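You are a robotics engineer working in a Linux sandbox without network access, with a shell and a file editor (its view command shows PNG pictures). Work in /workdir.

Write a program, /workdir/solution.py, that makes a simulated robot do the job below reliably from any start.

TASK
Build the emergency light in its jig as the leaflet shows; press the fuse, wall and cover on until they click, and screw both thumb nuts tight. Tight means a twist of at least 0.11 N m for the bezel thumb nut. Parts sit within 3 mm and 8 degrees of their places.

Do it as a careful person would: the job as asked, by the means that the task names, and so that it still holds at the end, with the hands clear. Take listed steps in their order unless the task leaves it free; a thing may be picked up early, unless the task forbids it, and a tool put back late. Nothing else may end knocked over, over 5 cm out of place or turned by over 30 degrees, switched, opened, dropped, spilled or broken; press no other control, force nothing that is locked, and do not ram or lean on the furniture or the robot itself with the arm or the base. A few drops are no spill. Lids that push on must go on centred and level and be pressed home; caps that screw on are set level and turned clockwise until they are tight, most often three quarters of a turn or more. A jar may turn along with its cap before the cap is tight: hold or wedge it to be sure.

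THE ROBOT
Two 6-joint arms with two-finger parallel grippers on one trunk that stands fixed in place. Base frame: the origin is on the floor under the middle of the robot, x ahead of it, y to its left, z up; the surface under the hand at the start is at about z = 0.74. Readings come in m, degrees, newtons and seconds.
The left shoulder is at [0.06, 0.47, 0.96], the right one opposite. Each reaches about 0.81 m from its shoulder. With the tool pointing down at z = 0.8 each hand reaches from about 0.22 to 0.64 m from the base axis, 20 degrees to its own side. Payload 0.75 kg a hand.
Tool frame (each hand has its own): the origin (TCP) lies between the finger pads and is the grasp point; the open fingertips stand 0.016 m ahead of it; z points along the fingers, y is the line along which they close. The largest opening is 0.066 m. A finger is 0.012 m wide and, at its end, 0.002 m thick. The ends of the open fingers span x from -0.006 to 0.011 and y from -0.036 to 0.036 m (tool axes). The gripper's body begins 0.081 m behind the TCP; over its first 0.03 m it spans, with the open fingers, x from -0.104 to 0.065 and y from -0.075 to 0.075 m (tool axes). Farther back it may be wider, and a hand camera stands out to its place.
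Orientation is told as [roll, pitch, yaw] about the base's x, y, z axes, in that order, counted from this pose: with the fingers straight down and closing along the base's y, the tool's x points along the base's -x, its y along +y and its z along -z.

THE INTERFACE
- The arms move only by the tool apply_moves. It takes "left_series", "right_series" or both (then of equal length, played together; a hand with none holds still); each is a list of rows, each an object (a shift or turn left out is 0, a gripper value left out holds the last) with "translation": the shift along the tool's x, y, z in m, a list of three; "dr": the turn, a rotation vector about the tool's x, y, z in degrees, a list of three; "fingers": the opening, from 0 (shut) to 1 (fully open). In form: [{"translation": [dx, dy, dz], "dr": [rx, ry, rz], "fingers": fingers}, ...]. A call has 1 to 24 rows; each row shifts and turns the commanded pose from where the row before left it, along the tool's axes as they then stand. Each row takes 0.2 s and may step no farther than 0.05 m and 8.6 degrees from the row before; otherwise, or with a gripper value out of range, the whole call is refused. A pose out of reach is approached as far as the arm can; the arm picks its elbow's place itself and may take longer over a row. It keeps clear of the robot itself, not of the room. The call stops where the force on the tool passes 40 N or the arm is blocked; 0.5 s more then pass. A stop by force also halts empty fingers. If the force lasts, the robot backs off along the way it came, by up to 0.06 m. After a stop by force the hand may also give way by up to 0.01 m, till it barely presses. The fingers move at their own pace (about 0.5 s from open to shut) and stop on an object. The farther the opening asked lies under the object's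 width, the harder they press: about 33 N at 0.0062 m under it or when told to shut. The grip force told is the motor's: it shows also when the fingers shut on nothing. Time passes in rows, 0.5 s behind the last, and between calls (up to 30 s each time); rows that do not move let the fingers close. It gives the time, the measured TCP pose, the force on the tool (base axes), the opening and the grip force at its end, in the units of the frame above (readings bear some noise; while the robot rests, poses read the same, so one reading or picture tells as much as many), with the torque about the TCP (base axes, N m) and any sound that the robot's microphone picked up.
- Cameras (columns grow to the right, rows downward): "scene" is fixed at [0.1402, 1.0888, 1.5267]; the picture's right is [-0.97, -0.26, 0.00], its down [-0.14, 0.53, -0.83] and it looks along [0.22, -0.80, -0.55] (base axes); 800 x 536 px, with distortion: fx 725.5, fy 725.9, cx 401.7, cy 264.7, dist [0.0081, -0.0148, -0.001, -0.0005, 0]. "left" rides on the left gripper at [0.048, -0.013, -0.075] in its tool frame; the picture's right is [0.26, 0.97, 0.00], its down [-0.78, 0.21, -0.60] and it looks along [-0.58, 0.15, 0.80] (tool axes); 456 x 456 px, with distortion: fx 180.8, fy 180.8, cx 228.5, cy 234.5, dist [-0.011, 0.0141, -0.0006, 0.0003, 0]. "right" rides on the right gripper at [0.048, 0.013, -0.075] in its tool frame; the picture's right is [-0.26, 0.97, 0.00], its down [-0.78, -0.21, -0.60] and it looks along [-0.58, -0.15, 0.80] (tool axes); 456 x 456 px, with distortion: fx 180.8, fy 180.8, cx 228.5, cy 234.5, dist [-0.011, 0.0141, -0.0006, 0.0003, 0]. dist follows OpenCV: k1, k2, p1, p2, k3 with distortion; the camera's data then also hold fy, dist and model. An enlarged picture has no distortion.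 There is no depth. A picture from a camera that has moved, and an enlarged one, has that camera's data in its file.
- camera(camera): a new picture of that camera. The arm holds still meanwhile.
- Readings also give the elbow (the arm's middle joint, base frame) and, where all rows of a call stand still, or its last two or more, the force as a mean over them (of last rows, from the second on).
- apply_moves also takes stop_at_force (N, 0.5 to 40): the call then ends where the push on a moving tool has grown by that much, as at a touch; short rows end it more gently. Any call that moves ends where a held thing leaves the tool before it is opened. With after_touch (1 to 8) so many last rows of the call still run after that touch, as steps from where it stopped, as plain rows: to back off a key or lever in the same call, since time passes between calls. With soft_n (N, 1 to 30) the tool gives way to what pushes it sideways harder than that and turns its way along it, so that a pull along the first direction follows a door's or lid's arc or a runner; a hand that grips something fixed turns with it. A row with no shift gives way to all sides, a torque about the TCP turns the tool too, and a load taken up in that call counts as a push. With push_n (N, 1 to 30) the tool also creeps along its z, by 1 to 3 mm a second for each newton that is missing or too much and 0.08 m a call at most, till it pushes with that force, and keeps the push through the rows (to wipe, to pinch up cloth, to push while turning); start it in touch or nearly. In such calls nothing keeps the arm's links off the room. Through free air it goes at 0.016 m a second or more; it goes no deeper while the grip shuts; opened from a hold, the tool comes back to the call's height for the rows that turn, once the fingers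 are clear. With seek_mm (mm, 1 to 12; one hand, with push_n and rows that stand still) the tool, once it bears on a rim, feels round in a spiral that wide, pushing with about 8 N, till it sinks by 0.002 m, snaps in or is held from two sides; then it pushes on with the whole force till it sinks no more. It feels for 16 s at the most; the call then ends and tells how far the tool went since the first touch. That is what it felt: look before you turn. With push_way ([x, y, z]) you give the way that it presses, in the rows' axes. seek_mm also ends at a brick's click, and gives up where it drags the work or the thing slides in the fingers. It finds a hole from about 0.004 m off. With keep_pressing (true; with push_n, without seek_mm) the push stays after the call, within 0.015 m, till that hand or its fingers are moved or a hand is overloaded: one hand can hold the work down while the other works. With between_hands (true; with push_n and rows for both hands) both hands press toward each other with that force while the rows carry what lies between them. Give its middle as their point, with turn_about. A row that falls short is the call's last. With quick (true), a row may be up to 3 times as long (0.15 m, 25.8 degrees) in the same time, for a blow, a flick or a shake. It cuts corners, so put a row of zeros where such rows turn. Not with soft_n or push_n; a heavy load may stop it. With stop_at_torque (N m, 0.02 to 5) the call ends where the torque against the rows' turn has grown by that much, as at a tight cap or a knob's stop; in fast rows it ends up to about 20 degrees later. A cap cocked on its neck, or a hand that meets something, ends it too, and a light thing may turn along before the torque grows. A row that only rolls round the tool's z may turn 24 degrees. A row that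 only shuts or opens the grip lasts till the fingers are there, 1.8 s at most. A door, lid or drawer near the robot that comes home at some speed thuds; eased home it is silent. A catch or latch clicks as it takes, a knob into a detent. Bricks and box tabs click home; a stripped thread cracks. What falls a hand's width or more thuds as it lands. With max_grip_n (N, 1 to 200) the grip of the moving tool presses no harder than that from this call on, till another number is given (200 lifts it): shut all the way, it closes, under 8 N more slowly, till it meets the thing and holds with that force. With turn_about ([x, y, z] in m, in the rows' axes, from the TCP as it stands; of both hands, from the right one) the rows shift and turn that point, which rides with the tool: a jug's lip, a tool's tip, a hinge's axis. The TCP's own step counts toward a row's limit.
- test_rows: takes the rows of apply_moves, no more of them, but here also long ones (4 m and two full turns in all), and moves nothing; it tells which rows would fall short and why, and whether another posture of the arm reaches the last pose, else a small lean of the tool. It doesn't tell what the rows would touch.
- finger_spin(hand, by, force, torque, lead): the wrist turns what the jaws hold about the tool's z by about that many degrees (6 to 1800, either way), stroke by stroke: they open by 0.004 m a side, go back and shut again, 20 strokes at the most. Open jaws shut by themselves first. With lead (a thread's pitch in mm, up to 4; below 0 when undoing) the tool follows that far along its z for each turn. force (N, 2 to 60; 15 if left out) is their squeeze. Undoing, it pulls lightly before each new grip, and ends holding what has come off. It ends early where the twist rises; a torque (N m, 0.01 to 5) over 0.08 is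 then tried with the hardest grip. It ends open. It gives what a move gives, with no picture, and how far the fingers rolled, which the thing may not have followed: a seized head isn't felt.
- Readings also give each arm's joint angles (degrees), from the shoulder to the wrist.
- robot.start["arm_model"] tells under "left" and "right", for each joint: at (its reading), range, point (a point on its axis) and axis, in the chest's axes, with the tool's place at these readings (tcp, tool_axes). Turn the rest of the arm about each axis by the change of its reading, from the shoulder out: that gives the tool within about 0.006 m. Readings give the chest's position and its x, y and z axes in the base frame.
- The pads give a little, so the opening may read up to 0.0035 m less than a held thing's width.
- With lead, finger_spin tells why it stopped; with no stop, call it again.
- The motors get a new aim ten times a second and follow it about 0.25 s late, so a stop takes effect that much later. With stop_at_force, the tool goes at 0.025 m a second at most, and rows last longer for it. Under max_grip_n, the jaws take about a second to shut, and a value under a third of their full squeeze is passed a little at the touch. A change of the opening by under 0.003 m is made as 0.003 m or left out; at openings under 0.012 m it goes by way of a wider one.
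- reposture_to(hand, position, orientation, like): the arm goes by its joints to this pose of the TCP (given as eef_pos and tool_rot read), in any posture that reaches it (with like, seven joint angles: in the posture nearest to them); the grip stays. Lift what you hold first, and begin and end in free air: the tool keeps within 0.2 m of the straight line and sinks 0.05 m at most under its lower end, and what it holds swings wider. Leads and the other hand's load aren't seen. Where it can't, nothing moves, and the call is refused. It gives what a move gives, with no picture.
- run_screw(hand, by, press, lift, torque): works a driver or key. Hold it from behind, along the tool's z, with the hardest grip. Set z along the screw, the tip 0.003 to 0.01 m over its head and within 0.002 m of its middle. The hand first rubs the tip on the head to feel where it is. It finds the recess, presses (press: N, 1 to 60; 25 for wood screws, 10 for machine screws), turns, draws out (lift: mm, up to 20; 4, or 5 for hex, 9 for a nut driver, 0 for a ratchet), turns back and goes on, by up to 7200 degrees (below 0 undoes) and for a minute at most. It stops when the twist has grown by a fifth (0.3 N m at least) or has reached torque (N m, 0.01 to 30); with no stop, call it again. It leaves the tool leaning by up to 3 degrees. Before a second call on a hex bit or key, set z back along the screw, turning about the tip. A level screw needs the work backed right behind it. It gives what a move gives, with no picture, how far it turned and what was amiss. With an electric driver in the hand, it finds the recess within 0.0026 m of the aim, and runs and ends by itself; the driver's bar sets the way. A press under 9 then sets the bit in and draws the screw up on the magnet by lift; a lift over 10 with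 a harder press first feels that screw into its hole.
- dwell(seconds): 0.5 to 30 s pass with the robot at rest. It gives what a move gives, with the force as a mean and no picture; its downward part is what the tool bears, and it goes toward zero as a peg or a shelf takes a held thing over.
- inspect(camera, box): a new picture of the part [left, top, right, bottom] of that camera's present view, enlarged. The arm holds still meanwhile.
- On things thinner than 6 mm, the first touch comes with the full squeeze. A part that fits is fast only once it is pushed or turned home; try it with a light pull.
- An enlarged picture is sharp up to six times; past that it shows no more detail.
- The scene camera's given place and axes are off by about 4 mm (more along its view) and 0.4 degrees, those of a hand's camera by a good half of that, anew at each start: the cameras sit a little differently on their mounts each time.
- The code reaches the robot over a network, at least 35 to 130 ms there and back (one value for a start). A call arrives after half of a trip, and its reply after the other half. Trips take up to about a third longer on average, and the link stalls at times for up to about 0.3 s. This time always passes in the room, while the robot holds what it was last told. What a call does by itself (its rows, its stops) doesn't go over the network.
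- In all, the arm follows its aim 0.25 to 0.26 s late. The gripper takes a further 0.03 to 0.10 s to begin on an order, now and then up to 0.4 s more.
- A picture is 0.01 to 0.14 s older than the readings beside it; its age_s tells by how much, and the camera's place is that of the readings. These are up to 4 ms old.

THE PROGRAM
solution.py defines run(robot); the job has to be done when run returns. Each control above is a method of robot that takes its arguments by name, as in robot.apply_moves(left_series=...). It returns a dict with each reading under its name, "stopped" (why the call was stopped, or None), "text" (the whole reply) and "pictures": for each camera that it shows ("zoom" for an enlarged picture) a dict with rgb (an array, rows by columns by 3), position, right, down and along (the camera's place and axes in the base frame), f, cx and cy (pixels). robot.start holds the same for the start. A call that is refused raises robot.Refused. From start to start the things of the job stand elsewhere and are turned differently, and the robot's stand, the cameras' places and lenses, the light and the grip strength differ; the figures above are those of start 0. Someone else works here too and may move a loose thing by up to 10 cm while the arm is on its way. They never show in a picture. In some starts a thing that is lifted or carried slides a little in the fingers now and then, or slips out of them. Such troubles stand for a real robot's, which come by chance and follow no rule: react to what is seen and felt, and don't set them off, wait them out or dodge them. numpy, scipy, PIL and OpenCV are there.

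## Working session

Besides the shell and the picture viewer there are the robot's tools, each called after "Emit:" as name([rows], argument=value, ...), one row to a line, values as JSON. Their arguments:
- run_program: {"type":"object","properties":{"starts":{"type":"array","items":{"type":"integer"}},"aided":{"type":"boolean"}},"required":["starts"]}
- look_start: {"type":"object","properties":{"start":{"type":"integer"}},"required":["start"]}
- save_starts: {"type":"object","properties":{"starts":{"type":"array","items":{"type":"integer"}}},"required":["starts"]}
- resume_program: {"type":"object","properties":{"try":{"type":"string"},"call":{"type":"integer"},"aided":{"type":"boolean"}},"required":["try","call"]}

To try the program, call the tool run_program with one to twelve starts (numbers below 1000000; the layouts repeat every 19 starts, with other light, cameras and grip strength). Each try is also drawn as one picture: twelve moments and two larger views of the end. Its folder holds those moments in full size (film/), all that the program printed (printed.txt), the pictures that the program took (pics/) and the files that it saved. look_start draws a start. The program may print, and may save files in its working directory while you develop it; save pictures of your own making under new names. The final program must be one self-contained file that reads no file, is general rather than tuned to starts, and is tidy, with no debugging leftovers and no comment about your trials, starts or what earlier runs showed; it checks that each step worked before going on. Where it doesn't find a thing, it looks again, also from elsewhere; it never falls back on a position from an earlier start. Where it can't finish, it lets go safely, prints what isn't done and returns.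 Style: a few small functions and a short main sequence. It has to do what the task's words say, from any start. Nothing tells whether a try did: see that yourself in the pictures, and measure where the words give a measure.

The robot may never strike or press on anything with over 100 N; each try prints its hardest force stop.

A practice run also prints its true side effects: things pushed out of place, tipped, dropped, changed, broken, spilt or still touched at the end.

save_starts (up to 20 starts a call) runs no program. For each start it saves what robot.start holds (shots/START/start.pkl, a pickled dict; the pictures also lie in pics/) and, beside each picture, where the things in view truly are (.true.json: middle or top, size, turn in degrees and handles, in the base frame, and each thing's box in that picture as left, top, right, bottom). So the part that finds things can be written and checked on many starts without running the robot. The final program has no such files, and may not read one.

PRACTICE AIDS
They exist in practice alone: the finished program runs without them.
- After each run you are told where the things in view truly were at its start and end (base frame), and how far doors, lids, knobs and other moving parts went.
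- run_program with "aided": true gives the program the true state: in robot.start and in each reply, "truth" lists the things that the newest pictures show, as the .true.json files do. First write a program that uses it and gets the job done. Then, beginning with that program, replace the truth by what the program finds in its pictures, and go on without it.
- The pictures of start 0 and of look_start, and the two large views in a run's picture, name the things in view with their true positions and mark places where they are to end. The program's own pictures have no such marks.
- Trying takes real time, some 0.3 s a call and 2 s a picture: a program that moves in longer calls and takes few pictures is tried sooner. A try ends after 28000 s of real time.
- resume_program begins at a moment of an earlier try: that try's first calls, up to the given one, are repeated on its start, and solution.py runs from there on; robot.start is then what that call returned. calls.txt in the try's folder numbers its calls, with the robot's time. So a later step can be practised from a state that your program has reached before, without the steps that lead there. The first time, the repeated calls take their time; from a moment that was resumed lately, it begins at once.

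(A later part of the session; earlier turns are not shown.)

```bash
cd /workdir; cat src/c_parts.py src/d_chain.py
```

```text
# ---------------------------------------------------------------- the parts (origin in the middle of the foot)

FACING_FRONT = twist([0, 0, 0, 90, 0, 0])


def body(grown=0.):
    return rect(138 + 2 * grown, 77 + 2 * grown, 30 + grown, 19.8 + grown)


def pocket(w, d, z0, z1, x=0., y=0., wall=2., lead=1.):
    """A socket with a lead-in; round where d is None."""
    ring = (lambda g: disc(w + 2 * g)) if d is None else (lambda g: rect(w + 2 * g, d + 2 * g))
    return loft([(ring(wall), z0), (ring(wall), z1), (ring(lead), z1), (ring(0), z1 - lead), (ring(0), z0)], x, y)


def nest(w, d, h):
    return tube(disc(w + 2.4), disc(w), 0, h) if d is None else tube(rect(w + 2.4, d + 2.4), rect(w, d), 0, h)


def both_ends(make, x):
    return make(-x) + make(x)


def jig_shape():
    rim = loft([(body(5.8), 12), (body(5.8), 17.3), (body(1.8), 17.3), (body(0.4), 15.9), (body(0.4), 12)])
    return block(rect(174, 110.6, 7.5), 1.7, 12) + rim + block(rect(70, 8.7), 12, 12.1, 0, -50.7)


def chassis_shape():
    lip = loft([(body(-3.9), 6), (body(-3.9), 9.3), (body(-5.1), 10.5), (body(-5.4), 10.5), (body(-5.4), 6)])
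    tower = tube(rect(40.4, 36, 17.99, 0), rect(34, 29.6, 14.79, 0), 6, 30, -28.15)
    return (block(body(), 0, 6) + lip + tower
            + pocket(14.7, 8.7, 6, 16.1, -22.9, 25.5) + pocket(14.7, 8.7, 6, 16.1, -22.9, -25.5)
            + pocket(28.6, 28.6, 6, 15.1, 11.05, 14.05) + pocket(34.7, 6.6, 6, 14, 12.05, -18.95)
            + pocket(16.65, None, 6, 15.1, 48.1, 14.05) + pocket(13.6, 11.6, 6, 15, 50.1, -14.95))


def wall_shape():
    def path(g):
        o, w, d = body(g), 69 + g, 38.5 + g
        notch = np.array([-14.01, -14, 14, 14.01])
        return np.vstack([o[:30], np.c_[28 + notch, [-d] * 4], o[30:], np.c_[[w] * 4, notch]])
    top = np.full(48, 55.5)
    top[[31, 32, 45, 46]] = 21.7
    return loft([(path(0), 0), (path(0), top), (path(-3.4), top), (path(-3.4), 0)])


def cover_shape():
    post = [(11.5, 6), (11.5, 66.6), (4.8, 66.6), (4.8, 82), (2.8, 83), (0, 83)]
    rim = loft([(rect(90, 50.2), 6), (rect(90, 50.2), 19.6), (rect(86.6, 46.6), 19.6), (rect(84.7, 44.7), 18.6),
                (rect(84.7, 44.7), 15.8), (None, 15.8)])
    return block(body(-3.9), 0, 4) + block(body(), 4, 6) + rim + both_ends(lambda x: lathe(post, x), 56)


def contact_shape():
    hook = block(rect(8, 2), 14, 26, 0, -14).hiding_only()
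    return block(rect(13.7, 7.8), 0, 38) + block(rect(8, 9), 25.6, 26, 0, -8.5) + hook


def relay_shape():
    pins = [(-8, 0, 0.8, 6.3), (0, 0, 0.8, 6.3), (8.5, 0, 6.3, 0.8), (0, 8.4, 6.3, 0.8), (0, -8.4, 6.3, 0.8)]
    return sum((block(rect(w, d), 25, 37, x, y).hiding_only() for x, y, w, d in pins), block(rect(27.9, 27.2), 0, 24.8))


def board_shape():
    can = [(5.6, 0.3), (5.6, 6.2), (0, 6.2)]
    return (block(rect(34, 5.9), 0, 8) + block(rect(34, 1.6), 8, 26, 0, 0.5) + block(rect(10.5, 5.5), 12.2, 22.3, -8.4, -3)
            + (lathe(can, 4, 20.9) + lathe(can, 11.5, 20.9)).at(FACING_FRONT))


def panel_shape(z, face, back):
    insert = lathe([(face, 3.7), (face, 5.9), (0, 5.9)], 0, z) + lathe([(0, -12.1), (back, -12.1), (back, -3.7)], 0, z)
    return (block(rect(27.4, 3.1), 0, 34) + block(rect(33.9, 1.6), 0, 29, 0, 2.9) + block(rect(33.9, 1.6), 0, 29, 0, -2.9)
            + insert.at(FACING_FRONT))


def sink_shape():
    return block(rect(84, 44), 0, 16) + both_ends(lambda x: pocket(24.7, None, 16, 20, x, wall=1.05), 20.5)


def lens_shape():
    """Clear: it hides nothing, and its bosses show through."""
    solid = block(rect(84, 43.7), 5, 13.4) + both_ends(lambda x: lathe([(32, 0), (0, 0)], x), 20.5)
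    return Shape(solid.tris[:0], solid.edges, solid.normals)


def bezel_shape():
    def ear(x):
        return block(rect(19, 19.8), 8.2, 11.8, np.sign(x) * 55.5) + lathe([(6.2, 11.81), (0, 11.81)], x)
    return loft([(rect(91.8, 51.8), 0), (rect(91.8, 51.8), 12), (rect(76, 36), 12), (rect(76, 36), 8)]) + both_ends(ear, 56)


def leaflet_shape():
    return loft([(None, 0)] + [(rect(420, 1), z) for z in range(0, 298, 9)]).at(pose(z=8) @ twist([0, 0, 0, -32, 0, 0]))


# A hold: where the fingertips are, the turn of the closing line from the part's y, the width between the fingers,
# and how much worse it is than the best.
Hold = namedtuple('Hold', 'x y z turn width cost', defaults=[0])
Kind = namedtuple('Kind', 'shape period holds')
ROUND = 15
KINDS = {
    'jig': Kind(jig_shape(), 360, []),
    'leaflet': Kind(leaflet_shape(), 360, []),
    'chassis': Kind(chassis_shape(), 360, [Hold(-17, 0, 18.5, 0, 36), Hold(-28.15, 0, 17.5, 90, 40.4)]),
    'contact': Kind(contact_shape(), 360, [Hold(0, 0, 27, 90, 13.7), Hold(0, 0, 28.5, 0, 7.8)]),
    'board': Kind(board_shape(), 360, [Hold(-7, -2.2, 14, 0, 7.1)]),
    'relay': Kind(relay_shape(), 360, [Hold(0, 0, 12, 0, 27.2), Hold(0, 0, 12, 90, 27.9)]),
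    'fuse': Kind(block(rect(12.8, 10.7), 0, 22.3) + block(rect(12.8, 10.7), 22.3, 23.8), 180,
                 [Hold(0, 0, 13, 0, 10.7), Hold(0, 0, 13, 90, 12.8)]),
    'capacitor': Kind(lathe([(0, 0), (16, 0), (16, 25.2), (14.4, 26), (12.1, 26), (12.1, 26.05), (0, 26.05)]), ROUND,
                      [Hold(0, 0, 13, 0, 16)]),
    'wall': Kind(wall_shape(), 360, [Hold(0, -36.8, 38, 0, 3.4), Hold(0, 36.8, 38, 0, 3.4), Hold(-67.3, 0, 38, 90, 3.4, 8)]),
    'switch': Kind(panel_shape(17.4, 22.7, 18.1), 360, [Hold(0, 0, 29.5, 0, 3.1)]),
    'socket': Kind(panel_shape(15.2, 14.1, 9.3), 360, [Hold(0, 0, 24.5, 0, 7.4)]),
    'cover': Kind(cover_shape(), 360, [Hold(x, 0, 8, 0, 50.2, abs(x) / 18) for x in (0, -18, 18)]
                  + [Hold(x, 0, 35, turn, 11.5, 14) for x in (-56, 56) for turn in (45, 90, 135)]),
    'sink': Kind(sink_shape(), 180, [Hold(x, 0, 6, 0, 44, abs(x) / 12) for x in (0, -12, 12)]),
    'led': Kind(lathe([(0, 0), (24, 0), (24, 14), (23, 14.5), (15.7, 14.5), (15.7, 16), (0, 16)]), ROUND,
                [Hold(0, 0, 6, 0, 24)]),
    'cup': Kind(lathe([(35.2, 0), (37.1, 13.7), (39.1, 24), (35.5, 24), (30.6, 14), (29.7, 0)]), ROUND,
                [Hold(0, 0, 10, 0, 38)]),
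    'lens': Kind(lens_shape(), 180, [Hold(x, 0, 5, 0, 43.7, abs(x) / 24) for x in (0, -12, 12, -24, 24)]),
    'bezel': Kind(bezel_shape(), 180, [Hold(x, 0, 2.5, 0, 51.8, abs(x) / 24) for x in (0, -12, 12, -24, 24)]
                  + [Hold(x, 0, 3, 90, 27, 14) for x in (-51.5, 51.5)]),
    'nut': Kind(lathe([(0, 0), (8.9, 0), (8.9, 8.1), (17.8, 8.1), (17.8, 18.9), (15.6, 20), (5.6, 20), (5.6, 8)]), ROUND,
                [Hold(0, 0, 8, 0, 17.8)]),
}

# The tray of small parts: the place of each, and the nest that keeps it upright.
KIT = {
    'black contact': (-84.4, -66, nest(16.4, 10.4, 8)), 'relay': (-27, -66, NOTHING),
    'capacitor': (30.3, -66, nest(18.4, None, 5)), 'fuse': (82.4, -66, nest(15.4, 13.4, 5)),
    'red contact': (-84.4, 0.3, nest(16.4, 10.4, 8)), 'board': (-26.6, -0.3, nest(36.4, 7.2, 7)),
    'right nut': (34.3, 0, NOTHING), 'left nut': (84.4, 0, NOTHING),
    'switch': (-63.5, 72, nest(36.4, 9.6, 5)), 'socket': (8, 72, nest(36.4, 9.6, 5)),
}
KINDS['nests'] = Kind(sum((shape.at(pose(x, y)) for x, y, shape in KIT.values()), NOTHING), 360, [])

# The leaflet's steps: what each part goes on, its seat there, the depth that it slides in, and the height from
# which it has to come straight down.
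Step = namedtuple('Step', 'base seat entry drop')
STEPS = {
    'chassis': Step('jig', pose(0, 0, 12), 5.3, 5),
    'black contact': Step('chassis', pose(-22.9, -25.5, 6, 180), 10.1, 24),
    'red contact': Step('chassis', pose(-22.9, 25.5, 6), 10.1, 24),
    'board': Step('chassis', pose(12.05, -18.95, 6), 8, 24),
    'relay': Step('chassis', pose(11.05, 14.05, 6), 9.1, 24),
    'fuse': Step('chassis', pose(50.1, -14.95, 6), 9, 10),
    'capacitor': Step('chassis', pose(48.1, 14.05, 6), 9.1, 10),
    'wall': Step('chassis', pose(0, 0, 6), 4.5, 38),
    'socket': Step('wall', pose(67.3, 0, 21.7, 90), 33.8, 34),
    'switch': Step('wall', pose(28, -36.8, 21.7), 33.8, 34),
    'cover': Step('wall', pose(0, 0, 51.5), 4, 5),
    'sink': Step('cover', pose(0, 0, 15.8), 3.8, 10),
    'left led': Step('sink', pose(-20.5, 0, 16), 4, 10),
    'right led': Step('sink', pose(20.5, 0, 16), 4, 16),
    'left cup': Step('sink', pose(-20.5, 0, 16), 14.5, 16),
    'right cup': Step('sink', pose(20.5, 0, 16), 14.5, 24),
    'lens': Step('cover', pose(0, 0, 52.3), 5, 28),
    'bezel': Step('cover', pose(0, 0, 58.4), 16.4, 17),
    'left nut': Step('cover', pose(-56, 0, 74.9), 8.1, 9),
    'right nut': Step('cover', pose(56, 0, 74.9), 8.1, 9),
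}
THREAD, TIGHT = 4.7, 0.12

# Where the fingertips press on the parts that click; inside the wall they spread to bear on both its long sides.
PRESSES = {
    'fuse': [Hold(0, 0, 23.8, turn, 0) for turn in (0, 45, 90, 135)],
    'wall': [Hold(0, 0, 46, 0, 42)],
    'cover': [Hold(0, 0, 15.8, turn, 0) for turn in (0, 45, 90, 135)],
}


# ---------------------------------------------------------------- the arms

DOWN = np.diag([-1., 1., -1.])
WRIST, REACH = 199.7, 594.


def tool(x, y, z, yaw=0., lean=0.):
    """A tool pose; a positive lean tips the fingers away from the hand's camera."""
    return pose(x, y, z, rot=Rotation.from_euler('yz', [-lean, yaw], degrees=True).as_matrix() @ DOWN)


class Chain:
    """An arm's kinematics, from its model."""

    def __init__(self, model, chest):
        used = [k for k, axis in enumerate(model['axis']) if any(axis)]
        self.used, self.at = used, np.array(model['at'])[used]
        self.axes, self.points = unit(np.array(model['axis'])[used]), (np.array(model['point'])[used] + chest) * 1000
        self.limits = np.array(model['range'])[used]
        axes = Rotation.from_matrix(np.transpose(model['tool_axes'])).as_matrix()
        self.tcp = pose(*(np.add(model['tcp'], chest) * 1000), rot=axes)
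        self.shoulder = self.points[1]

    def forward(self, q):
        """The tool's pose, and its twist (tool axes) for a degree of each joint."""
        T, axes, points = np.eye(4), [], []
        for R, axis, point in zip(Rotation.from_rotvec(self.axes * (q - self.at)[:, None], degrees=True).as_matrix(),
                                  self.axes, self.points):
            axes.append(T[:3, :3] @ axis)
            points.append(moved(T, point))
            T = T @ pose(*(point - R @ point), rot=R)
        T = T @ self.tcp
        return T, np.c_[np.radians(np.cross(axes, T[:3, 3] - points)) @ T[:3, :3], axes @ T[:3, :3]].T

    def inverse(self, goal, q):
        for _ in range(30):
            T, J = self.forward(q)
            step = np.linalg.solve(J.T @ J + 1e-4 * np.eye(6), J.T @ untwist(inv(T) @ goal))
            q = q + step * min(1, 20 / (abs(step).max() + 1e-9))
            if abs(step).max() < 1e-3:
                break
        return q

    def bearing(self, point):
        return np.degrees(np.arctan2(point[1] - self.shoulder[1], point[0] - self.shoulder[0]))

    def posture(self, T):
        """The joint angles for a tool pose, with the elbow up and the forearm not rolled over."""
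        bearing, side = self.bearing(moved(T, [0, 0, -WRIST])), self.axes[0, 2]
        return self.inverse(T, np.array([side * bearing, 30, 80, 0, 70, side * wrap(bearing - yaw_of(T @ pose(rot=DOWN)))]))

    def stretch(self, T):
        return norm(moved(T, [0, 0, -WRIST]) - self.shoulder)

    def within_reach(self, T):
        """The pose, drawn toward the shoulder as far as it has to be."""
        wrist = moved(T, [0, 0, -WRIST]) - self.shoulder
        beyond = norm(wrist[:2]) - np.sqrt(max(REACH ** 2 - wrist[2] ** 2, 0))
        return pose(*(-max(beyond, 0) * unit(wrist[:2]))) @ T


PINCH = pose(3.3, 0, 16)


def finger_shape(gap):
    """Both fingers (tool axes); only the edges that run to the tips are fitted."""
    def finger(side):
        def ring(x0, x1, inner, outer):
            y0, y1 = sorted([side * (gap / 2 + inner), side * (gap / 2 + outer)])
            return np.array([[x1, y1], [x0, y1], [x0, y0], [x1, y0]])
        waist = ring(-19.4, 17.7, 4.9, 24)
        end = loft([(waist, -34), (ring(-1.8, 8.4, 0.1, 0.2), np.array([16, 15.2, 15.2, 16]))])
        long = end.edges[..., 2].max(1) > 0
        root = loft([(None, -85), (ring(-20, 24, 7, 32), -85), (ring(-26, 27, 7, 30), -61), (ring(-24, 30, 6, 29), -52),
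                     (ring(-22, 28, 5.5, 28), -43), (waist, -34)])
        return Shape(end.tris, end.edges[long], end.normals[long]) + root.hiding_only()
    return finger(1) + finger(-1)


@lru_cache(64)
def hand_points(gap):
    """Points on the outside of the fingers, and on the underside of the gripper's body and camera (tool axes)."""
    fingers = [(x, side * (gap / 2 + y * max(2.5, min(0.48 * up, 28))), 16 - up)
               for up in (0, 2, 4, 7, 10, 14, 18, 23, 28, 34, 41, 50, 60, 72) for side in (-1, 1) for y in (0.2, 0.6, 1)
               for x in np.linspace(-2.3 - 0.35 * up, 8.9 + 0.25 * up, 5)]
    back = [(x, y, -81) for x in np.linspace(-104, 65, 18) for y in np.linspace(-75, 75, 16)]
    back += [(x, y, -70) for x in (33, 48, 63) for y in (-28, -14, 0, 14, 28)]
    return np.array(fingers), np.array(back, float)


def calibrate(arms):
    """Sets each arm's reading errors and camera mount, and the places of the things, so that all sightings agree."""
    things = list(dict.fromkeys(thing for arm in arms for _, thing, _ in arm.sightings))

    def unpack(x):
        places = x[12 * len(arms):].reshape(-1, 3)
        return (zip(arms, x[:12 * len(arms)].reshape(-1, 12)),
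                {thing: pose(a, b, thing.level, yaw) for thing, (a, b, yaw) in zip(things, places)})

    def errors(x):
        (owns, places), out = unpack(x), []
        for arm, own in owns:
            mount = arm.told_mount @ twist(own[6:])
            out += [inv(arm.chain.forward(q + own[:6])[0] @ mount @ seen.pose) @ places[thing]
                    for q, thing, seen in arm.sightings]
            out += [inv(mount @ seen.pose) for seen in arm.finger_fits]
        out = np.array(out)
        return np.c_[out[:, :3, 3], Rotation.from_matrix(out[:, :3, :3]).as_rotvec(degrees=True)]

    x = np.r_[np.ravel([np.r_[arm.offsets, untwist(inv(arm.told_mount) @ arm.mount)] for arm in arms]),
              np.ravel([(*thing.pose[:2, 3], yaw_of(thing.pose)) for thing in things])]
    prior = np.r_[np.tile([2, 1, 1, 4, 2, 4, 2, 2, 4, 0.3, 0.3, 0.3], len(arms)) ** -2., np.zeros(3 * len(things))]
    weights = np.array([inv(inv(seen.weight + 1e-3 * np.eye(6)) + spread(0.25, 0.1))
                        for arm in arms for seen in [s for _, _, s in arm.sightings] + arm.finger_fits])
    for sweep in range(8):
        e = errors(x)
        if sweep < 2:
            J = np.stack([(errors(x + 1e-3 * d) - e) / 1e-3 for d in np.eye(len(x))], 2)
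        misfit = np.einsum('ki,kij,kj->k', e, weights, e) * (sweep > 1)
        w = weights / (1 + misfit / max(15, 2 * np.median(misfit)))[:, None, None]
        x -= np.linalg.solve(np.diag(prior) + np.einsum('kia,kij,kjb->ab', J, w, J),
                             prior * x + np.einsum('kia,kij,kj->a', J, w, e))
    owns, places = unpack(x)
    for arm, own in owns:
        arm.offsets, arm.mount = own[:6], arm.told_mount @ twist(own[6:])
    for thing in things:
        thing.pose = places[thing]
    log('calibrate', [arm.offsets for arm in arms], misfit.round().astype(int))  #DEV
```

```bash
cd /workdir; cat src/e_arm.py
```

```text
class Mishap(Exception):
    """Something did not go as planned."""


def camera_pose(picture):
    axes = Rotation.from_matrix(np.c_[picture['right'], picture['down'], picture['along']]).as_matrix()
    return pose(*np.multiply(picture['position'], 1000), rot=axes)


def eased(count):
    pace = np.r_[0.5, np.ones(max(count - 3, 0)), 0.5, 0.15]
    return np.cumsum(pace) / pace.sum()


JERK = np.array([0.04, 0.08, 0.3, 0.2, 0.18, 0.2])
STIFFNESS = np.array([100, 300, 300, 90, 115, 9])
SOME_JOINTS = list(np.ndindex(*[2] * 6))[1:]


class Arm:
    """One arm: where its hand truly is, and moves that allow for the friction in its joints."""

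    def __init__(self, robot, side):
        self.robot, self.side, self.lens = robot, side, robot.start['pictures'][side]
        self.chain = Chain(robot.start['arm_model'][side], robot.start['chest position'])
        self.offsets, self.sightings, self.finger_fits = np.zeros(6), [], []
        self.held, self.opening, self.clicks = None, 66, 0
        self.note(robot.start)
        self.mount = self.told_mount = inv(self.chain.forward(self.q)[0]) @ camera_pose(self.lens)
        self.lose_aim()

    def note(self, reply):
        turn = Rotation.from_euler('xyz', reply[self.side + '_tool_rot'], degrees=True).as_matrix() @ DOWN
        read = pose(*np.multiply(reply[self.side + '_eef_pos'], 1000), rot=turn)
        self.q = self.chain.inverse(read, np.array(reply[self.side + '_joint angles'])[self.chain.used])
        self.gap, self.reply = 1000 * reply[self.side + '_finger_gap'], reply
        self.listen(reply)

    def listen(self, reply):
        self.clicks += any(sound in str(reply.get('heard')) for sound in ('snap', 'click'))

    @property
    def tcp(self):
        return self.chain.forward(self.q + self.offsets)[0]

    @property
    def rest(self):
        """The true joint angles that the arm would come to if it touched nothing."""
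        return self.aim - self.sag - self.slack + self.offsets

    def lose_aim(self):
        """After a stop, the commanded pose is known only roughly."""
        self.aim, self.sag, self.slack, self.adrift = self.q.copy(), np.zeros(6), np.zeros(6), True

    def regain_aim(self):
        """Commands the present pose outright; for free air."""
        if self.adrift:
            T = self.chain.forward(self.q)[0]
            turn = Rotation.from_matrix(T[:3, :3] @ DOWN).as_euler('xyz', degrees=True)
            self.aim, self.slack, self.adrift = self.q.copy(), np.zeros(6), False
            with suppress(self.robot.Refused):
                self.note(self.robot.reposture_to(hand=self.side, position=(T[:3, 3] / 1000).tolist(),
                                                  orientation=turn.tolist(), like=list(self.reply[self.side + '_joint angles'])))

    def play(self):
        """How far each joint's aim runs ahead before the joint follows; the shoulder's grows with its load."""
        reach = norm((moved(self.tcp, [0, 0, -WRIST / 2]) - self.chain.shoulder)[:2])
        return np.array([0.09, 0.13 + reach / 820, 0.2, 0.18, 0.18, 0.2])

    def send(self, rows):
        reply = self.robot.apply_moves(**{self.side + '_series': rows})
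        self.note(reply)
        if reply['stopped'] or 'out of reach' in reply['text']:
            self.lose_aim()
            raise Mishap(f"the {self.side} arm stopped: {reply['stopped'] or 'out of reach'}")

    def command(self, aims, opening=None):
        """Sends the motors' aims, one to a row."""
        path = [self.aim]
        for aim in aims:
            step = untwist(inv(self.chain.forward(path[-1])[0]) @ self.chain.forward(aim)[0])
            path += list(np.linspace(path[-1], aim, 2 + int(max(norm(step[:3]) / 48, norm(step[3:]) / 8.3)))[1:])
        poses, self.aim = [self.chain.forward(q)[0] for q in path], path[-1]
        steps = [untwist(inv(A) @ B) for A, B in zip(poses, poses[1:])]
        rows = [{'translation': (v[:3] / 1000).tolist(), 'dr': v[3:].tolist()} for v in steps]
        if opening is not None:
            rows[0]['fingers'], self.opening = opening / 66, opening
        for first in range(0, len(rows), 24):
            self.send(rows[first:first + 24])

    def follow(self, path, opening=None, touching=False):
        """Runs through the given true joint angles. Unless it is touching something, the arm shows how much it sags."""
        if not touching:
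            self.sag = self.aim - self.q - self.slack
        play, last, aims = self.play(), self.rest, []
        for q in path:
            moving = abs(q - last) > 0.02
            self.slack, last = np.where(moving, play * np.sign(q - last), self.slack), np.where(moving, q, last)
            aims.append(last - self.offsets + self.sag + self.slack)
        self.command(aims, opening)

    def trace(self, poses, opening=None, touching=False):
        path = [self.q + self.offsets]
        for T in poses:
            path.append(self.chain.inverse(self.chain.within_reach(T), path[-1]))
        self.follow(path[1:], opening, touching)

    def line(self, goal, pace=22., opening=None, touching=False):
        """Moves the tool straight, by pace millimetres a row."""
        start = self.chain.forward(self.rest)[0] if touching else self.tcp
        way = gap_between(start, goal)
        rows = 2 + int(np.ceil(max(norm(way[:3]) / pace, norm(way[3:]) / 5)))
        self.trace([pose(*(start[:3, 3] + t * way[:3]), rot=twist(t * way)[:3, :3] @ start[:3, :3]) for t in eased(rows)],
                   opening, touching)

    def wiggle(self, goal, drop, radius, turns=2, touching=False):
        """Comes down to the goal in small circles, so that a part finds its lead-in and does not wedge."""
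        t = np.arange(1, 8 * turns + 1) / (8 * turns)
        around = radius * np.minimum(1, 4 - 4 * t) * np.exp(2j * np.pi * turns * t)
        heights = drop * np.maximum(0, 1 - 1.5 * t)
        self.trace([pose(c.real, c.imag, z) @ goal for c, z in zip(around, heights)], touching=touching)

    def press(self, force, tip):
        """Presses straight down with the point tip (tool axes), by the give of each joint from where it stands."""
        torque = np.degrees(self.motions(tip)[1][2]) * -force / 1000
        self.slack = self.play() * np.clip(torque / 0.3, -1, 1)
        aim = self.q + self.sag + self.slack + np.degrees(torque / STIFFNESS)
        self.command([self.aim + t * (aim - self.aim) for t in (0.4, 0.8, 1)])

    def press_to_click(self, tip):
        clicks = self.clicks
        with suppress(Mishap):
            for force in (8, 13, 18, 22, 25, 28, 28):
                if self.clicks == clicks:
                    self.press(force, tip)
                    log('    press', force, self.tcp[:3, 3], self.reply[self.side + '_ft_force'], self.gap)  #DEV

    def swing(self, goal, opening=None):
        """Moves each joint evenly to its angle for the goal."""
        ends = np.array([self.q + self.offsets, self.chain.posture(goal)])
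        poses = [self.chain.forward(q)[0] for q in np.linspace(*ends, 11)]
        steps = np.array([gap_between(A, B) for A, B in zip(poses, poses[1:])])
        rows = 10 * max(norm(steps[:, :3], axis=1).max() / 45, norm(steps[:, 3:], axis=1).max() / 7.8)
        legs = 1 + int(rows / 21)
        stops = np.linspace(*ends, legs + 1)
        for a, b in zip(stops, stops[1:]):
            self.follow([a + t * (b - a) for t in eased(3 + int(rows / legs))], opening)

    def motions(self, tip):
        """The pose of the point tip (tool axes), and its shift and turn (base axes) for a degree of each joint."""
        T, J = self.chain.forward(self.q + self.offsets)
        return T @ pose(*tip), np.r_[T[:3, :3] @ (J[:3] + np.radians(np.cross(J[3:].T, tip)).T), T[:3, :3] @ J[3:]]

    def settle(self, goal, tip, within, height=2.5, size=30., tries=2):
        """Brings the point tip (tool axes) to its place. Joints slip by jerks, so as few as will do are moved."""
        for k in range(tries + 1):
            here, J = self.motions(tip)
            W = np.diag([1, 1, within / height] + [np.radians(size)] * 3)
            miss, J = W @ gap_between(here, goal @ pose(*tip)), W @ J
            log('   settle', miss, gap_between(here, goal @ pose(*tip))[2:])  #DEV
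            if k == tries or (norm(miss[:2]) < within and norm(miss[2:]) < 1.3 * within):
                return
            steps = [np.linalg.lstsq(J * used, miss, rcond=None)[0] for used in SOME_JOINTS]
            step = min(steps, key=lambda step: norm(np.r_[J @ step - miss, norm(J, axis=0) * JERK * (abs(step) > 1e-6)]))
            self.follow([self.q + self.offsets + step * t for t in (0.8, 1)])

    def clamp(self, outward=False):
        self.send([{'fingers': float(outward)}])

    def release(self, opening=None):
        """Sets the fingers to the opening, or to the one that they had before they were clamped."""
        self.opening = self.opening if opening is None else opening
        self.send([{'fingers': self.opening / 66}])

    def zoom(self, box):
        reply = self.robot.inspect(camera=self.side, box=[int(v) for v in box])
        picture = reply['pictures']['zoom']
        self.listen(reply)
        self.q = self.chain.inverse(camera_pose(picture) @ inv(self.told_mount), self.q)
        return View(picture, self.tcp @ self.mount, finger_shape(self.gap).at(inv(self.mount)))

    def look(self, points, margin=8.):
        """An enlarged view of the points and the margin around them."""
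        P = moved(inv(self.tcp @ self.mount), points)
        depth = np.maximum(P[:, 2:], 30)
        uv = P[:, :2] / depth * self.lens['f'] + (self.lens['cx'], self.lens['cy'])
        low, high = (uv - margin * self.lens['f'] / depth).min(0), (uv + margin * self.lens['f'] / depth).max(0)
        size = np.clip((high - low).max(), 76, 260)
        corner = np.clip((low + high - size) / 2, 0, 455 - size)
        return self.zoom(np.r_[corner, corner + size])

    def viewpoint(self, point, distance, turn=0., lean=0.):
        """A tool pose from which the camera has the point in the clear part of its view."""
        bearing = self.chain.bearing(point)
        for tip in range(0, 70, 2):
            R = pose(yaw=bearing) @ twist([0, 0, 0, 0, -tip, 0]) @ tool(0, 0, 0, turn, lean)
            T = pose(*(point - moved(R, self.told_mount[:3, 3] + (0, 0, distance)))) @ R
            if self.chain.stretch(T) < REACH - 20:
                break
        return T
```

```bash
cd /workdir; cat src/f_bench.py src/g_plan.py
```

```text
# ---------------------------------------------------------------- what stands where

TRAY = TABLE + 4
LOOK_NOISE = spread(0.4, 0.15)
MARGINS = (8, 4, 2, 1)


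class Thing:
    """A part or fixture: its pose with the doubt in it and, while it is held, its pose in the tool's axes."""

    def __init__(self, name):
        self.name, self.kind = name, KINDS[name.split()[-1]]
        self.shape, self.corners = self.kind.shape, self.kind.shape.corners()
        self.pose = self.cov = self.in_hand = self.level = self.move = None
        self.built, self.clicked, self.missing, self.blanks = name == 'jig', False, False, []

    def lies_at(self, T, level=None, doubt=1.5):
        """Notes that it stands upright near T, on the given level or on an unknown one."""
        self.pose, self.level = pose(*T[:2, 3], level or T[2, 3], yaw_of(T)), level
        self.cov = spread([doubt, doubt, 0.3 if level else 2], [0.2, 0.2, doubt * 50 / max(20, self.corners[:, 0].max())])

    def points(self):
        return moved(self.pose, self.corners)

    def observe(self, view, others, doubt=LOOK_NOISE, needed=0.4):
        """Corrects the pose by a view; tells how well the shape was met."""
        seen = fit(view, self.shape, self.pose, self.cov + doubt, others)
        record(self.name, view, self.shape, self.pose, seen, others)  #DEV
        if seen.match >= needed:
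            self.pose, self.cov = seen.pose, inv(inv(self.cov + doubt) + seen.weight)
        return seen.match


class Relief:
    """The height over the bench of some things at their poses, grown by each of the margins."""

    def __init__(self, poses):
        top = np.full(np.ptp(BENCH, axis=0).astype(int)[::-1], TABLE - 3, np.float32)
        faces = [face for thing, T in poses.items()
                 for face in moved(T, thing.shape.tris if len(thing.shape.tris) else [thing.corners])]
        for face in sorted(faces, key=lambda face: face[:, 2].max()):
            outline = cv2.convexHull((4 * (face[:, :2] - BENCH[0])).astype(np.int32))
            cv2.fillConvexPoly(top, outline, float(face[:, 2].max()), cv2.LINE_8, 2)
        self.grown = {m: cv2.dilate(top, cv2.getStructuringElement(cv2.MORPH_ELLIPSE, (2 * m + 1,) * 2)) for m in MARGINS}

    def headroom(self, points, margin):
        """How far the points could sink before one comes down on something within the margin."""
        top = self.grown[margin]
        i, j = np.clip((points[:, :2] - BENCH[0]).round().astype(int), 0, np.array(top.shape[::-1]) - 1).T
        return (points[:, 2] - top[j, i]).min()

    def margin(self, points):
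        return next((m for m in MARGINS if self.headroom(points, m) > m / 2), 0)


class Bench:
    """Both arms, and all that they have found."""

    def __init__(self, robot):
        self.arms = [Arm(robot, 'left'), Arm(robot, 'right')]
        self.things = {name: Thing(name) for name in ['jig', 'leaflet', 'nests', *STEPS]}

    def known(self, *but):
        return [thing for thing in self.things.values() if thing.pose is not None and thing not in but]

    def seat(self, part):
        """Where a part is to end, by the pose of what it goes on."""
        base = self.things[STEPS[part].base]
        return (base.pose if base.built else self.seat(base.name)) @ STEPS[part].seat

    def relief(self, but, built=()):
        """The bench without one thing, as it will be when the named parts are built in too."""
        poses = {thing: self.seat(thing.name) if thing.name in built else thing.pose for thing in self.known(but)}
        return Relief(poses)

    def around(self, *things):
        """The shapes that may hide the given things."""
        near = [t for t in self.known(*things) if norm((t.pose - things[0].pose)[:2, 3]) < 170 and t.name != 'leaflet']
        return sum((t.shape.at(t.pose).hiding_only() for t in near), NOTHING)

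    def travel(self, arm, goal, opening=None):
        """Takes the hand up, across and down to the goal, clear of all things, after the other hand has made way."""
        for other in self.arms:
            if other is not arm and norm((other.tcp - parking(other))[:3, 3]) > 60:
                self.cross(other, parking(other))
        self.cross(arm, goal, opening)

    def cross(self, arm, goal, opening=None):
        relief, start = self.relief(arm.held), arm.tcp
        points = np.vstack(hand_points(max(arm.gap, opening or 0)))
        if arm.held:
            points = np.r_[points, moved(arm.held.in_hand, arm.held.corners)]
        floor = TABLE + (30 if len(self.known()) > 3 else 130)
        for height in np.arange(min(start[2, 3], goal[2, 3]), 1200, 15):
            ends = [arm.chain.within_reach(raised(T, max(height - T[2, 3], 0))) for T in (start, goal)]
            path = np.linspace(arm.chain.inverse(ends[0], arm.q + arm.offsets), arm.chain.posture(ends[1]), 25)
            swept = np.vstack([moved(arm.chain.forward(q)[0], points) for q in path])
            if relief.headroom(swept, 8) > 22 and swept[:, 2].min() > floor:
                break
        if ends[0][2, 3] > start[2, 3] + 2:
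            arm.line(ends[0], 30)
        arm.regain_aim()
        arm.swing(ends[1], opening)
        if ends[1][2, 3] > goal[2, 3] + 2:
            arm.line(goal, 30)

    def view_of(self, arm, point, distance, turn=0., lean=0.):
        self.travel(arm, arm.viewpoint(np.array(point, float), distance, turn, lean), 66)

    def survey(self, arm, spots):
        """Views of the bench around the spots, each with the joint angles that it was taken at."""
        views = []
        for x, y in spots:
            self.view_of(arm, (x, y, TRAY), 290, -0.8 * arm.chain.bearing((x, y)))
            for box in ([48, 10, 238, 200], [218, 10, 408, 200]):
                views.append((arm.zoom(box), arm, arm.q))
        return views


def parking(arm):
    return tool(300, np.sign(arm.chain.shoulder[1]) * 420, 980)


# ---------------------------------------------------------------- finding things

def best_views(views, T, count=2):
    """The views that have the pose T nearest to their middle."""
    def offside(view):
        return abs(view.pixels(moved(inv(view.camera) @ T, [0, 0, 10])) - view.size / 2).max()
    return sorted((view for view in views if offside(view) < 225), key=offside)[:count]


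def locate(bench, survey, thing, yaws=None, needed=0.42):
    """Finds a thing in the survey, and takes its edges out of it."""
    def trial(score, T):
        thing.lies_at(T, doubt=2.5)
        matches = [thing.observe(view, bench.around(thing), spread(1, 0.3)) for view in best_views(survey.views, T)]
        return max(matches, default=0), score, thing.pose, thing.cov

    found = survey.search(thing.shape, yaws or (0, 1 if thing.kind.period == ROUND else thing.kind.period), 3)
    trials = [trial(score, T) for score, T in found]
    log('locate', thing.name, [(round(float(m), 2), round(float(s), 2), *T[:3, 3].round().tolist()) for m, s, T, _ in trials])  #DEV
    match, _, thing.pose, thing.cov = max(trials, key=lambda t: t[0] + t[1])
    if match < needed:
        thing.pose = None
    else:
        survey.erase(thing.points())
    return thing.pose is not None


def sight(arm, q, view, thing, doubt, others=NOTHING):
    """Fits a thing in a view and keeps that for the calibration."""
    seen = fit(view, thing.shape, thing.pose, doubt, others)
    record('sight ' + thing.name, view, thing.shape, thing.pose, seen, others)  #DEV
    if seen.match > 0.42 and seen.points > 60:
        arm.sightings.append((q, thing, seen._replace(pose=inv(view.camera) @ seen.pose)))


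def find_jig(bench, arm, spots):
    """The jig's pose as the arm sees it before its readings are corrected."""
    jig = bench.things['jig']
    for x, y in spots:
        bench.view_of(arm, (x, y, TRAY), 330)
        view = arm.zoom([88, 0, 368, 280])
        fits = [fit(view, jig.shape, T @ pose(yaw=turn), spread([5, 5, 12], 4))
                for _, T in Survey([view]).search(jig.shape, (0, 180), 2) for turn in (0, 180)]
        log('jig', [round(float(f.match), 2) for f in fits])  #DEV
        seen = max(fits, key=lambda f: f.match)
        if seen.match > 0.52:
            arm.sightings.append((arm.q, jig, seen._replace(pose=inv(view.camera) @ seen.pose)))
            return seen.pose
    raise Mishap('the jig is not to be seen')


def learn_arms(bench):
    """Finds the jig, and from several views of it and of the fingers the errors in each arm's readings."""
    jig = bench.things['jig']
    spots = [(x, y) for y in (-30, -170, 110) for x in (490, 390, 590)]
    for count, arm in enumerate(bench.arms, 1):
        jig.lies_at(find_jig(bench, arm, spots), TABLE)
        for opening in (16, 66):
            arm.release(opening)
            view = arm.zoom([128, 130, 328, 330])
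            view.camera, view.fingers = np.eye(4), NOTHING
            arm.finger_fits.append(fit(view, finger_shape(arm.gap), inv(arm.told_mount), spread(2.5, 0.3)))
        for distance, turn, lean in [(260, 0, 0), (300, 0, -10), (220, -70, 0), (170, 0, 30), (200, 70, 0), (200, 130, 0)]:
            calibrate(bench.arms[:count])
            bench.view_of(arm, jig.pose[:3, 3] + (0, 0, 12), distance, turn, lean)
            view = arm.look(jig.points(), 20)
            sight(arm, arm.q, view, jig, spread(4, 1.5))
        calibrate(bench.arms[:count])
        spots.insert(0, jig.pose[:2, 3])


def find_kit(bench, survey):
    """Finds the tray of small parts by the pattern that they stand in."""
    things, nests, yaw = {name: bench.things[name] for name in KIT}, bench.things['nests'], yaw_of(bench.things['jig'].pose)
    pattern = sum((things[name].shape.at(pose(x, y)) for name, (x, y, _) in KIT.items()), NOTHING)
    for yaws in ((yaw - 25, yaw + 25), (yaw + 25, yaw + 335)):
        for _, T in survey.search(pattern + nests.shape, yaws, 4, fine=True):
            fits = [fit(view, pattern, T, spread([3, 3, 2], [0.4, 0.4, 1.5])) for view in best_views(survey.views, T, 3)]
            seen = max(fits, key=lambda f: f.match * min(f.points, 500), default=None)
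            log('kit', [(round(float(f.match), 2), f.points) for f in fits], T[:3, 3], yaw_of(T))  #DEV
            if seen and seen.match > 0.38:
                nests.lies_at(seen.pose, TRAY)
                for name, (x, y, _) in KIT.items():
                    things[name].lies_at(nests.pose @ pose(x, y), TRAY)
                    survey.erase(things[name].points())
                return


def find_leaflet(bench, views):
    """Finds the leaflet, which stands behind the jig, by its lower edge."""
    leaflet, jig = bench.things['leaflet'], bench.things['jig'].pose
    behind = Survey(views, jig[:2, 3] + np.array([[-100, -450], [400, 450]]))
    found = behind.search(leaflet.shape, (yaw_of(jig) - 21, yaw_of(jig) + 21), 12)
    log('leaflet', [(round(float(s), 2), *(inv(jig) @ T)[:2, 3].round().tolist(), round(yaw_of(T))) for s, T in found])  #DEV
    leaflet.lies_at(next((T for _, T in found if 130 < (inv(jig) @ T)[1, 3] < 280), jig @ pose(0, 150)), TABLE)


def survey_all(bench, shift=0):
    shots = []
    for arm, (inner, outer) in zip(bench.arms[::-1], [(-130, -360), (100, 310)]):
        spots = [(620, inner), (470, inner), (320, inner), (320, outer), (470, outer), (620, outer)]
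        shots += bench.survey(arm, np.add(spots, shift))
    return shots


def take_stock(bench):
    """Looks the bench over for all the parts."""
    shots = survey_all(bench)
    checkpoint('shots', bench, shots)  #DEV
    sort_out(bench, shots)


def sort_out(bench, shots):
    things, views = bench.things, [view for view, _, _ in shots]
    survey = Survey(views)
    survey.erase(things['jig'].points())
    for name in ('chassis', 'wall', 'cover'):
        locate(bench, survey, things[name])
    find_kit(bench, survey)
    for thing in bench.known(things['jig'], things['nests']):
        thing.level = TRAY
        for view, arm, q in shots:
            if best_views([view], thing.pose):
                sight(arm, q, view, thing, spread(2, [0.3, 0.3, 1]), bench.around(thing))
    calibrate(bench.arms)
    for view, arm, q in shots:
        view.camera = arm.chain.forward(q + arm.offsets)[0] @ arm.mount
    find_leaflet(bench, views)
    survey = Survey(views)
    for thing in bench.known():
        thing.lies_at(thing.pose, thing.level)
        survey.erase(thing.points())
    for name in ('sink', 'bezel', 'left cup', 'right cup', 'left led', 'right led', 'lens'):
        locate(bench, survey, things[name])


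def find_again(bench, thing):
    """Looks for a thing around its last place, and then all over the bench."""
    last, thing.pose = thing.pose, None
    for shift in ([] if last is None else [None]) + [30, -30]:
        if shift is None:
            arm = min(bench.arms, key=lambda arm: norm(arm.chain.shoulder - last[:3, 3]))
            shots = bench.survey(arm, last[:2, 3] + [(60, 0), (-60, 0)])
        else:
            shots = survey_all(bench, shift)
        checkpoint('again%d' % SPY.n, bench, shots)  #DEV
        survey = Survey([view for view, _, _ in shots])
        for points in [other.points() for other in bench.known()] + thing.blanks[1:]:
            survey.erase(points)
        if locate(bench, survey, thing):
            thing.missing = False
            return
        raise GiveUp()  #DEV
    raise Mishap(f'the {thing.name} is not to be seen')


# ---------------------------------------------------------------- choosing arm and grasp

Grasp = namedtuple('Grasp', 'tool width cost')
Move = namedtuple('Move', 'cost arm grasp ends')
NO_MOVE = Move(np.inf, None, None, ())
DETOUR = 10


def opening_for(grasp):
    return min(max(grasp.width + 8, 13), 66)


def grasps(thing, holds):
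    """The tool poses (part's axes) that hold the part and keep it off the gripper's body and camera."""
    for x, y, z, turn, width, cost in holds:
        for flip in (0,) if thing.kind.period == ROUND else (0, 180):
            for lean in range(-30, 51, 5):
                G = tool(x, y, z + 5 * np.sin(np.radians(abs(lean))), turn + flip, lean) @ inv(PINCH)
                P = moved(inv(G), thing.corners)
                if P[:, 2].min() > -76 and norm(P - (48, 0, -75), axis=1).min() > 24:
                    yield Grasp(G, width, cost + ((lean - 10) / 20) ** 2)


def all_moves(bench, thing, holds=None):
    return sorted((Move(grasp.cost, arm, grasp, ()) for arm in bench.arms for grasp in grasps(thing, holds or thing.kind.holds)),
                  key=lambda move: move.cost)


def strain(arm, T, opening, rise, relief):
    """How awkward it is for the arm to come down to T from that much higher."""
    stretch = max(arm.chain.stretch(T), arm.chain.stretch(raised(T, rise)))
    if stretch > REACH:
        return np.inf
    fingers, back = (relief.margin(moved(T, points)) for points in hand_points(opening))
    if not fingers or back < 4:
        return np.inf
    q = arm.chain.posture(T)
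    spare = np.minimum(q - arm.offsets - arm.chain.limits[:, 0], arm.chain.limits[:, 1] - q + arm.offsets)
    if (spare < (10, 2, 10, 70, 10, 10)).any() or q[4] < 18:
        return np.inf
    return max(stretch - 565, 0) / 15 + 5 / fingers ** 1.5 + 3 * (back < 8) + (q[5] / 130) ** 2 + 3 / spare[1]


def extended(moves, thing, T, rise, relief, only_best=False):
    """The moves, cheapest first, each with one more end: the part at T or turned so that it looks the same."""
    found = [NO_MOVE]
    for move in moves:
        if move.cost >= (min(m.cost for m in found) if only_best else np.inf):
            break
        ends = [T @ pose(yaw=turn) for turn in range(0, 360, thing.kind.period)]
        costs = [strain(move.arm, end @ move.grasp.tool, opening_for(move.grasp), rise, relief) for end in ends]
        found.append(move._replace(cost=move.cost + min(costs), ends=move.ends + (ends[np.argmin(costs)],)))
    return sorted(found, key=lambda move: move.cost)


def fetching_cost(bench, thing, relief):
    return extended(all_moves(bench, thing), thing, thing.pose, 20, relief, True)[0].cost


def free_places(bench, thing):
    """Bare places between the arms where the part could be put down, those nearest to both first."""
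    views = bench.survey(bench.arms[0], [(350, 70)]) + bench.survey(bench.arms[1], [(350, -70)])
    room = Survey([view for view, _, _ in views]).room()
    low, high = thing.corners.min(0), thing.corners.max(0)
    foot = np.mgrid[low[0]:high[0]:9j, low[1]:high[1]:5j, 0:1].reshape(3, -1).T
    shoulders = np.array([arm.chain.shoulder[:2] for arm in bench.arms])
    for x, y in sorted(np.mgrid[280:480:12, -200:201:12].reshape(2, -1).T, key=lambda p: norm(p - shoulders, axis=1).max()):
        for yaw in range(0, thing.kind.period, 30):
            P = moved(pose(x, y, 0, yaw), foot)
            if P[:, 0].min() > 275 and room[tuple((P[:, :2] - BENCH[0]).astype(int).T[::-1])].min() > 12:
                yield pose(x, y, TABLE + 2, yaw)


def plan(bench, thing):
    """The next move of a part: straight to its seat, or to a place from where it can be brought there when it is due."""
    now, due = bench.relief(thing), bench.relief(thing, list(STEPS)[:list(STEPS).index(thing.name)])
    moves = all_moves(bench, thing)
    seating = extended(moves, thing, bench.seat(thing.name), STEPS[thing.name].drop + 10, due)
    direct = extended(seating, thing, thing.pose, 20, due, True)[0]
    best, price = direct._replace(ends=direct.ends[::-1]), direct.cost - DETOUR
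    if price > seating[0].cost:
        fetching = extended(moves, thing, thing.pose, 20, now)
        places = list(free_places(bench, thing))
        for place in places[::1 + len(places) // 80]:
            first = extended(fetching, thing, place, 20, now, True)[0]
            second = extended(seating, thing, place, 20, due, True)[0] if first.cost < price else NO_MOVE
            if first.cost + second.cost < price:
                best, price = first, first.cost + second.cost
    if best.arm is None:
        raise Mishap(f'no arm can bring the {thing.name} to its place')
    log('PLAN', thing.name, best.arm.side, 'cost %.1f' % best.cost, 'direct %.1f' % direct.cost, 'lean', round(np.degrees(np.arcsin(-best.grasp.tool[2, 0]))),  #DEV
        'grasp', (best.grasp.tool @ PINCH)[:3, 3], round(yaw_of(best.grasp.tool @ pose(rot=DOWN))), 'to', best.ends[1][:3, 3], round(yaw_of(best.ends[1])),  #DEV
        'stretch', [round(best.arm.chain.stretch(e @ best.grasp.tool)) for e in best.ends],  #DEV
        'room', [[due.margin(moved(e @ best.grasp.tool, p)) for p in hand_points(opening_for(best.grasp))] for e in best.ends])  #DEV
    return best


def plan_strokes(bench, nut):
    """The arm and grasp that turn a nut in the longest strokes, and the nut's poses at both ends of a stroke."""
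    relief, best = bench.relief(nut), NO_MOVE
    for move in all_moves(bench, nut):
        middle = pose(*nut.pose[:3, 3], move.arm.chain.bearing(nut.pose[:3, 3]))
        for half in (60, 45, 30, 20):
            if move.cost + 150 / half < best.cost:
                turned = [middle @ pose(yaw=turn) for turn in (half, -half, 0)]
                worst = max(strain(move.arm, T @ move.grasp.tool, opening_for(move.grasp), 20, relief) for T in turned)
                best = min(best, move._replace(cost=move.cost + 150 / half + worst, ends=turned[:2]), key=lambda m: m.cost)
    if best.arm is None:
        raise Mishap(f'no arm can turn the {nut.name}')
    log('STROKES', nut.name, best.arm.side, 'cost %.1f' % best.cost, 'lean', round(np.degrees(np.arcsin(-best.grasp.tool[2, 0]))), yaw_of(inv(best.ends[1]) @ best.ends[0]))  #DEV
    return best


def in_the_shade(bench, part):
    """The loose parts that the hands could hardly reach once this one is built in."""
    near = [t for t in bench.known(bench.things[part])
            if t.name in STEPS and not t.built and norm((t.pose - bench.seat(part))[:2, 3]) < 260]
    return [t for t in near
            if fetching_cost(bench, t, bench.relief(t, [part])) > fetching_cost(bench, t, bench.relief(t)) + DETOUR]
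```

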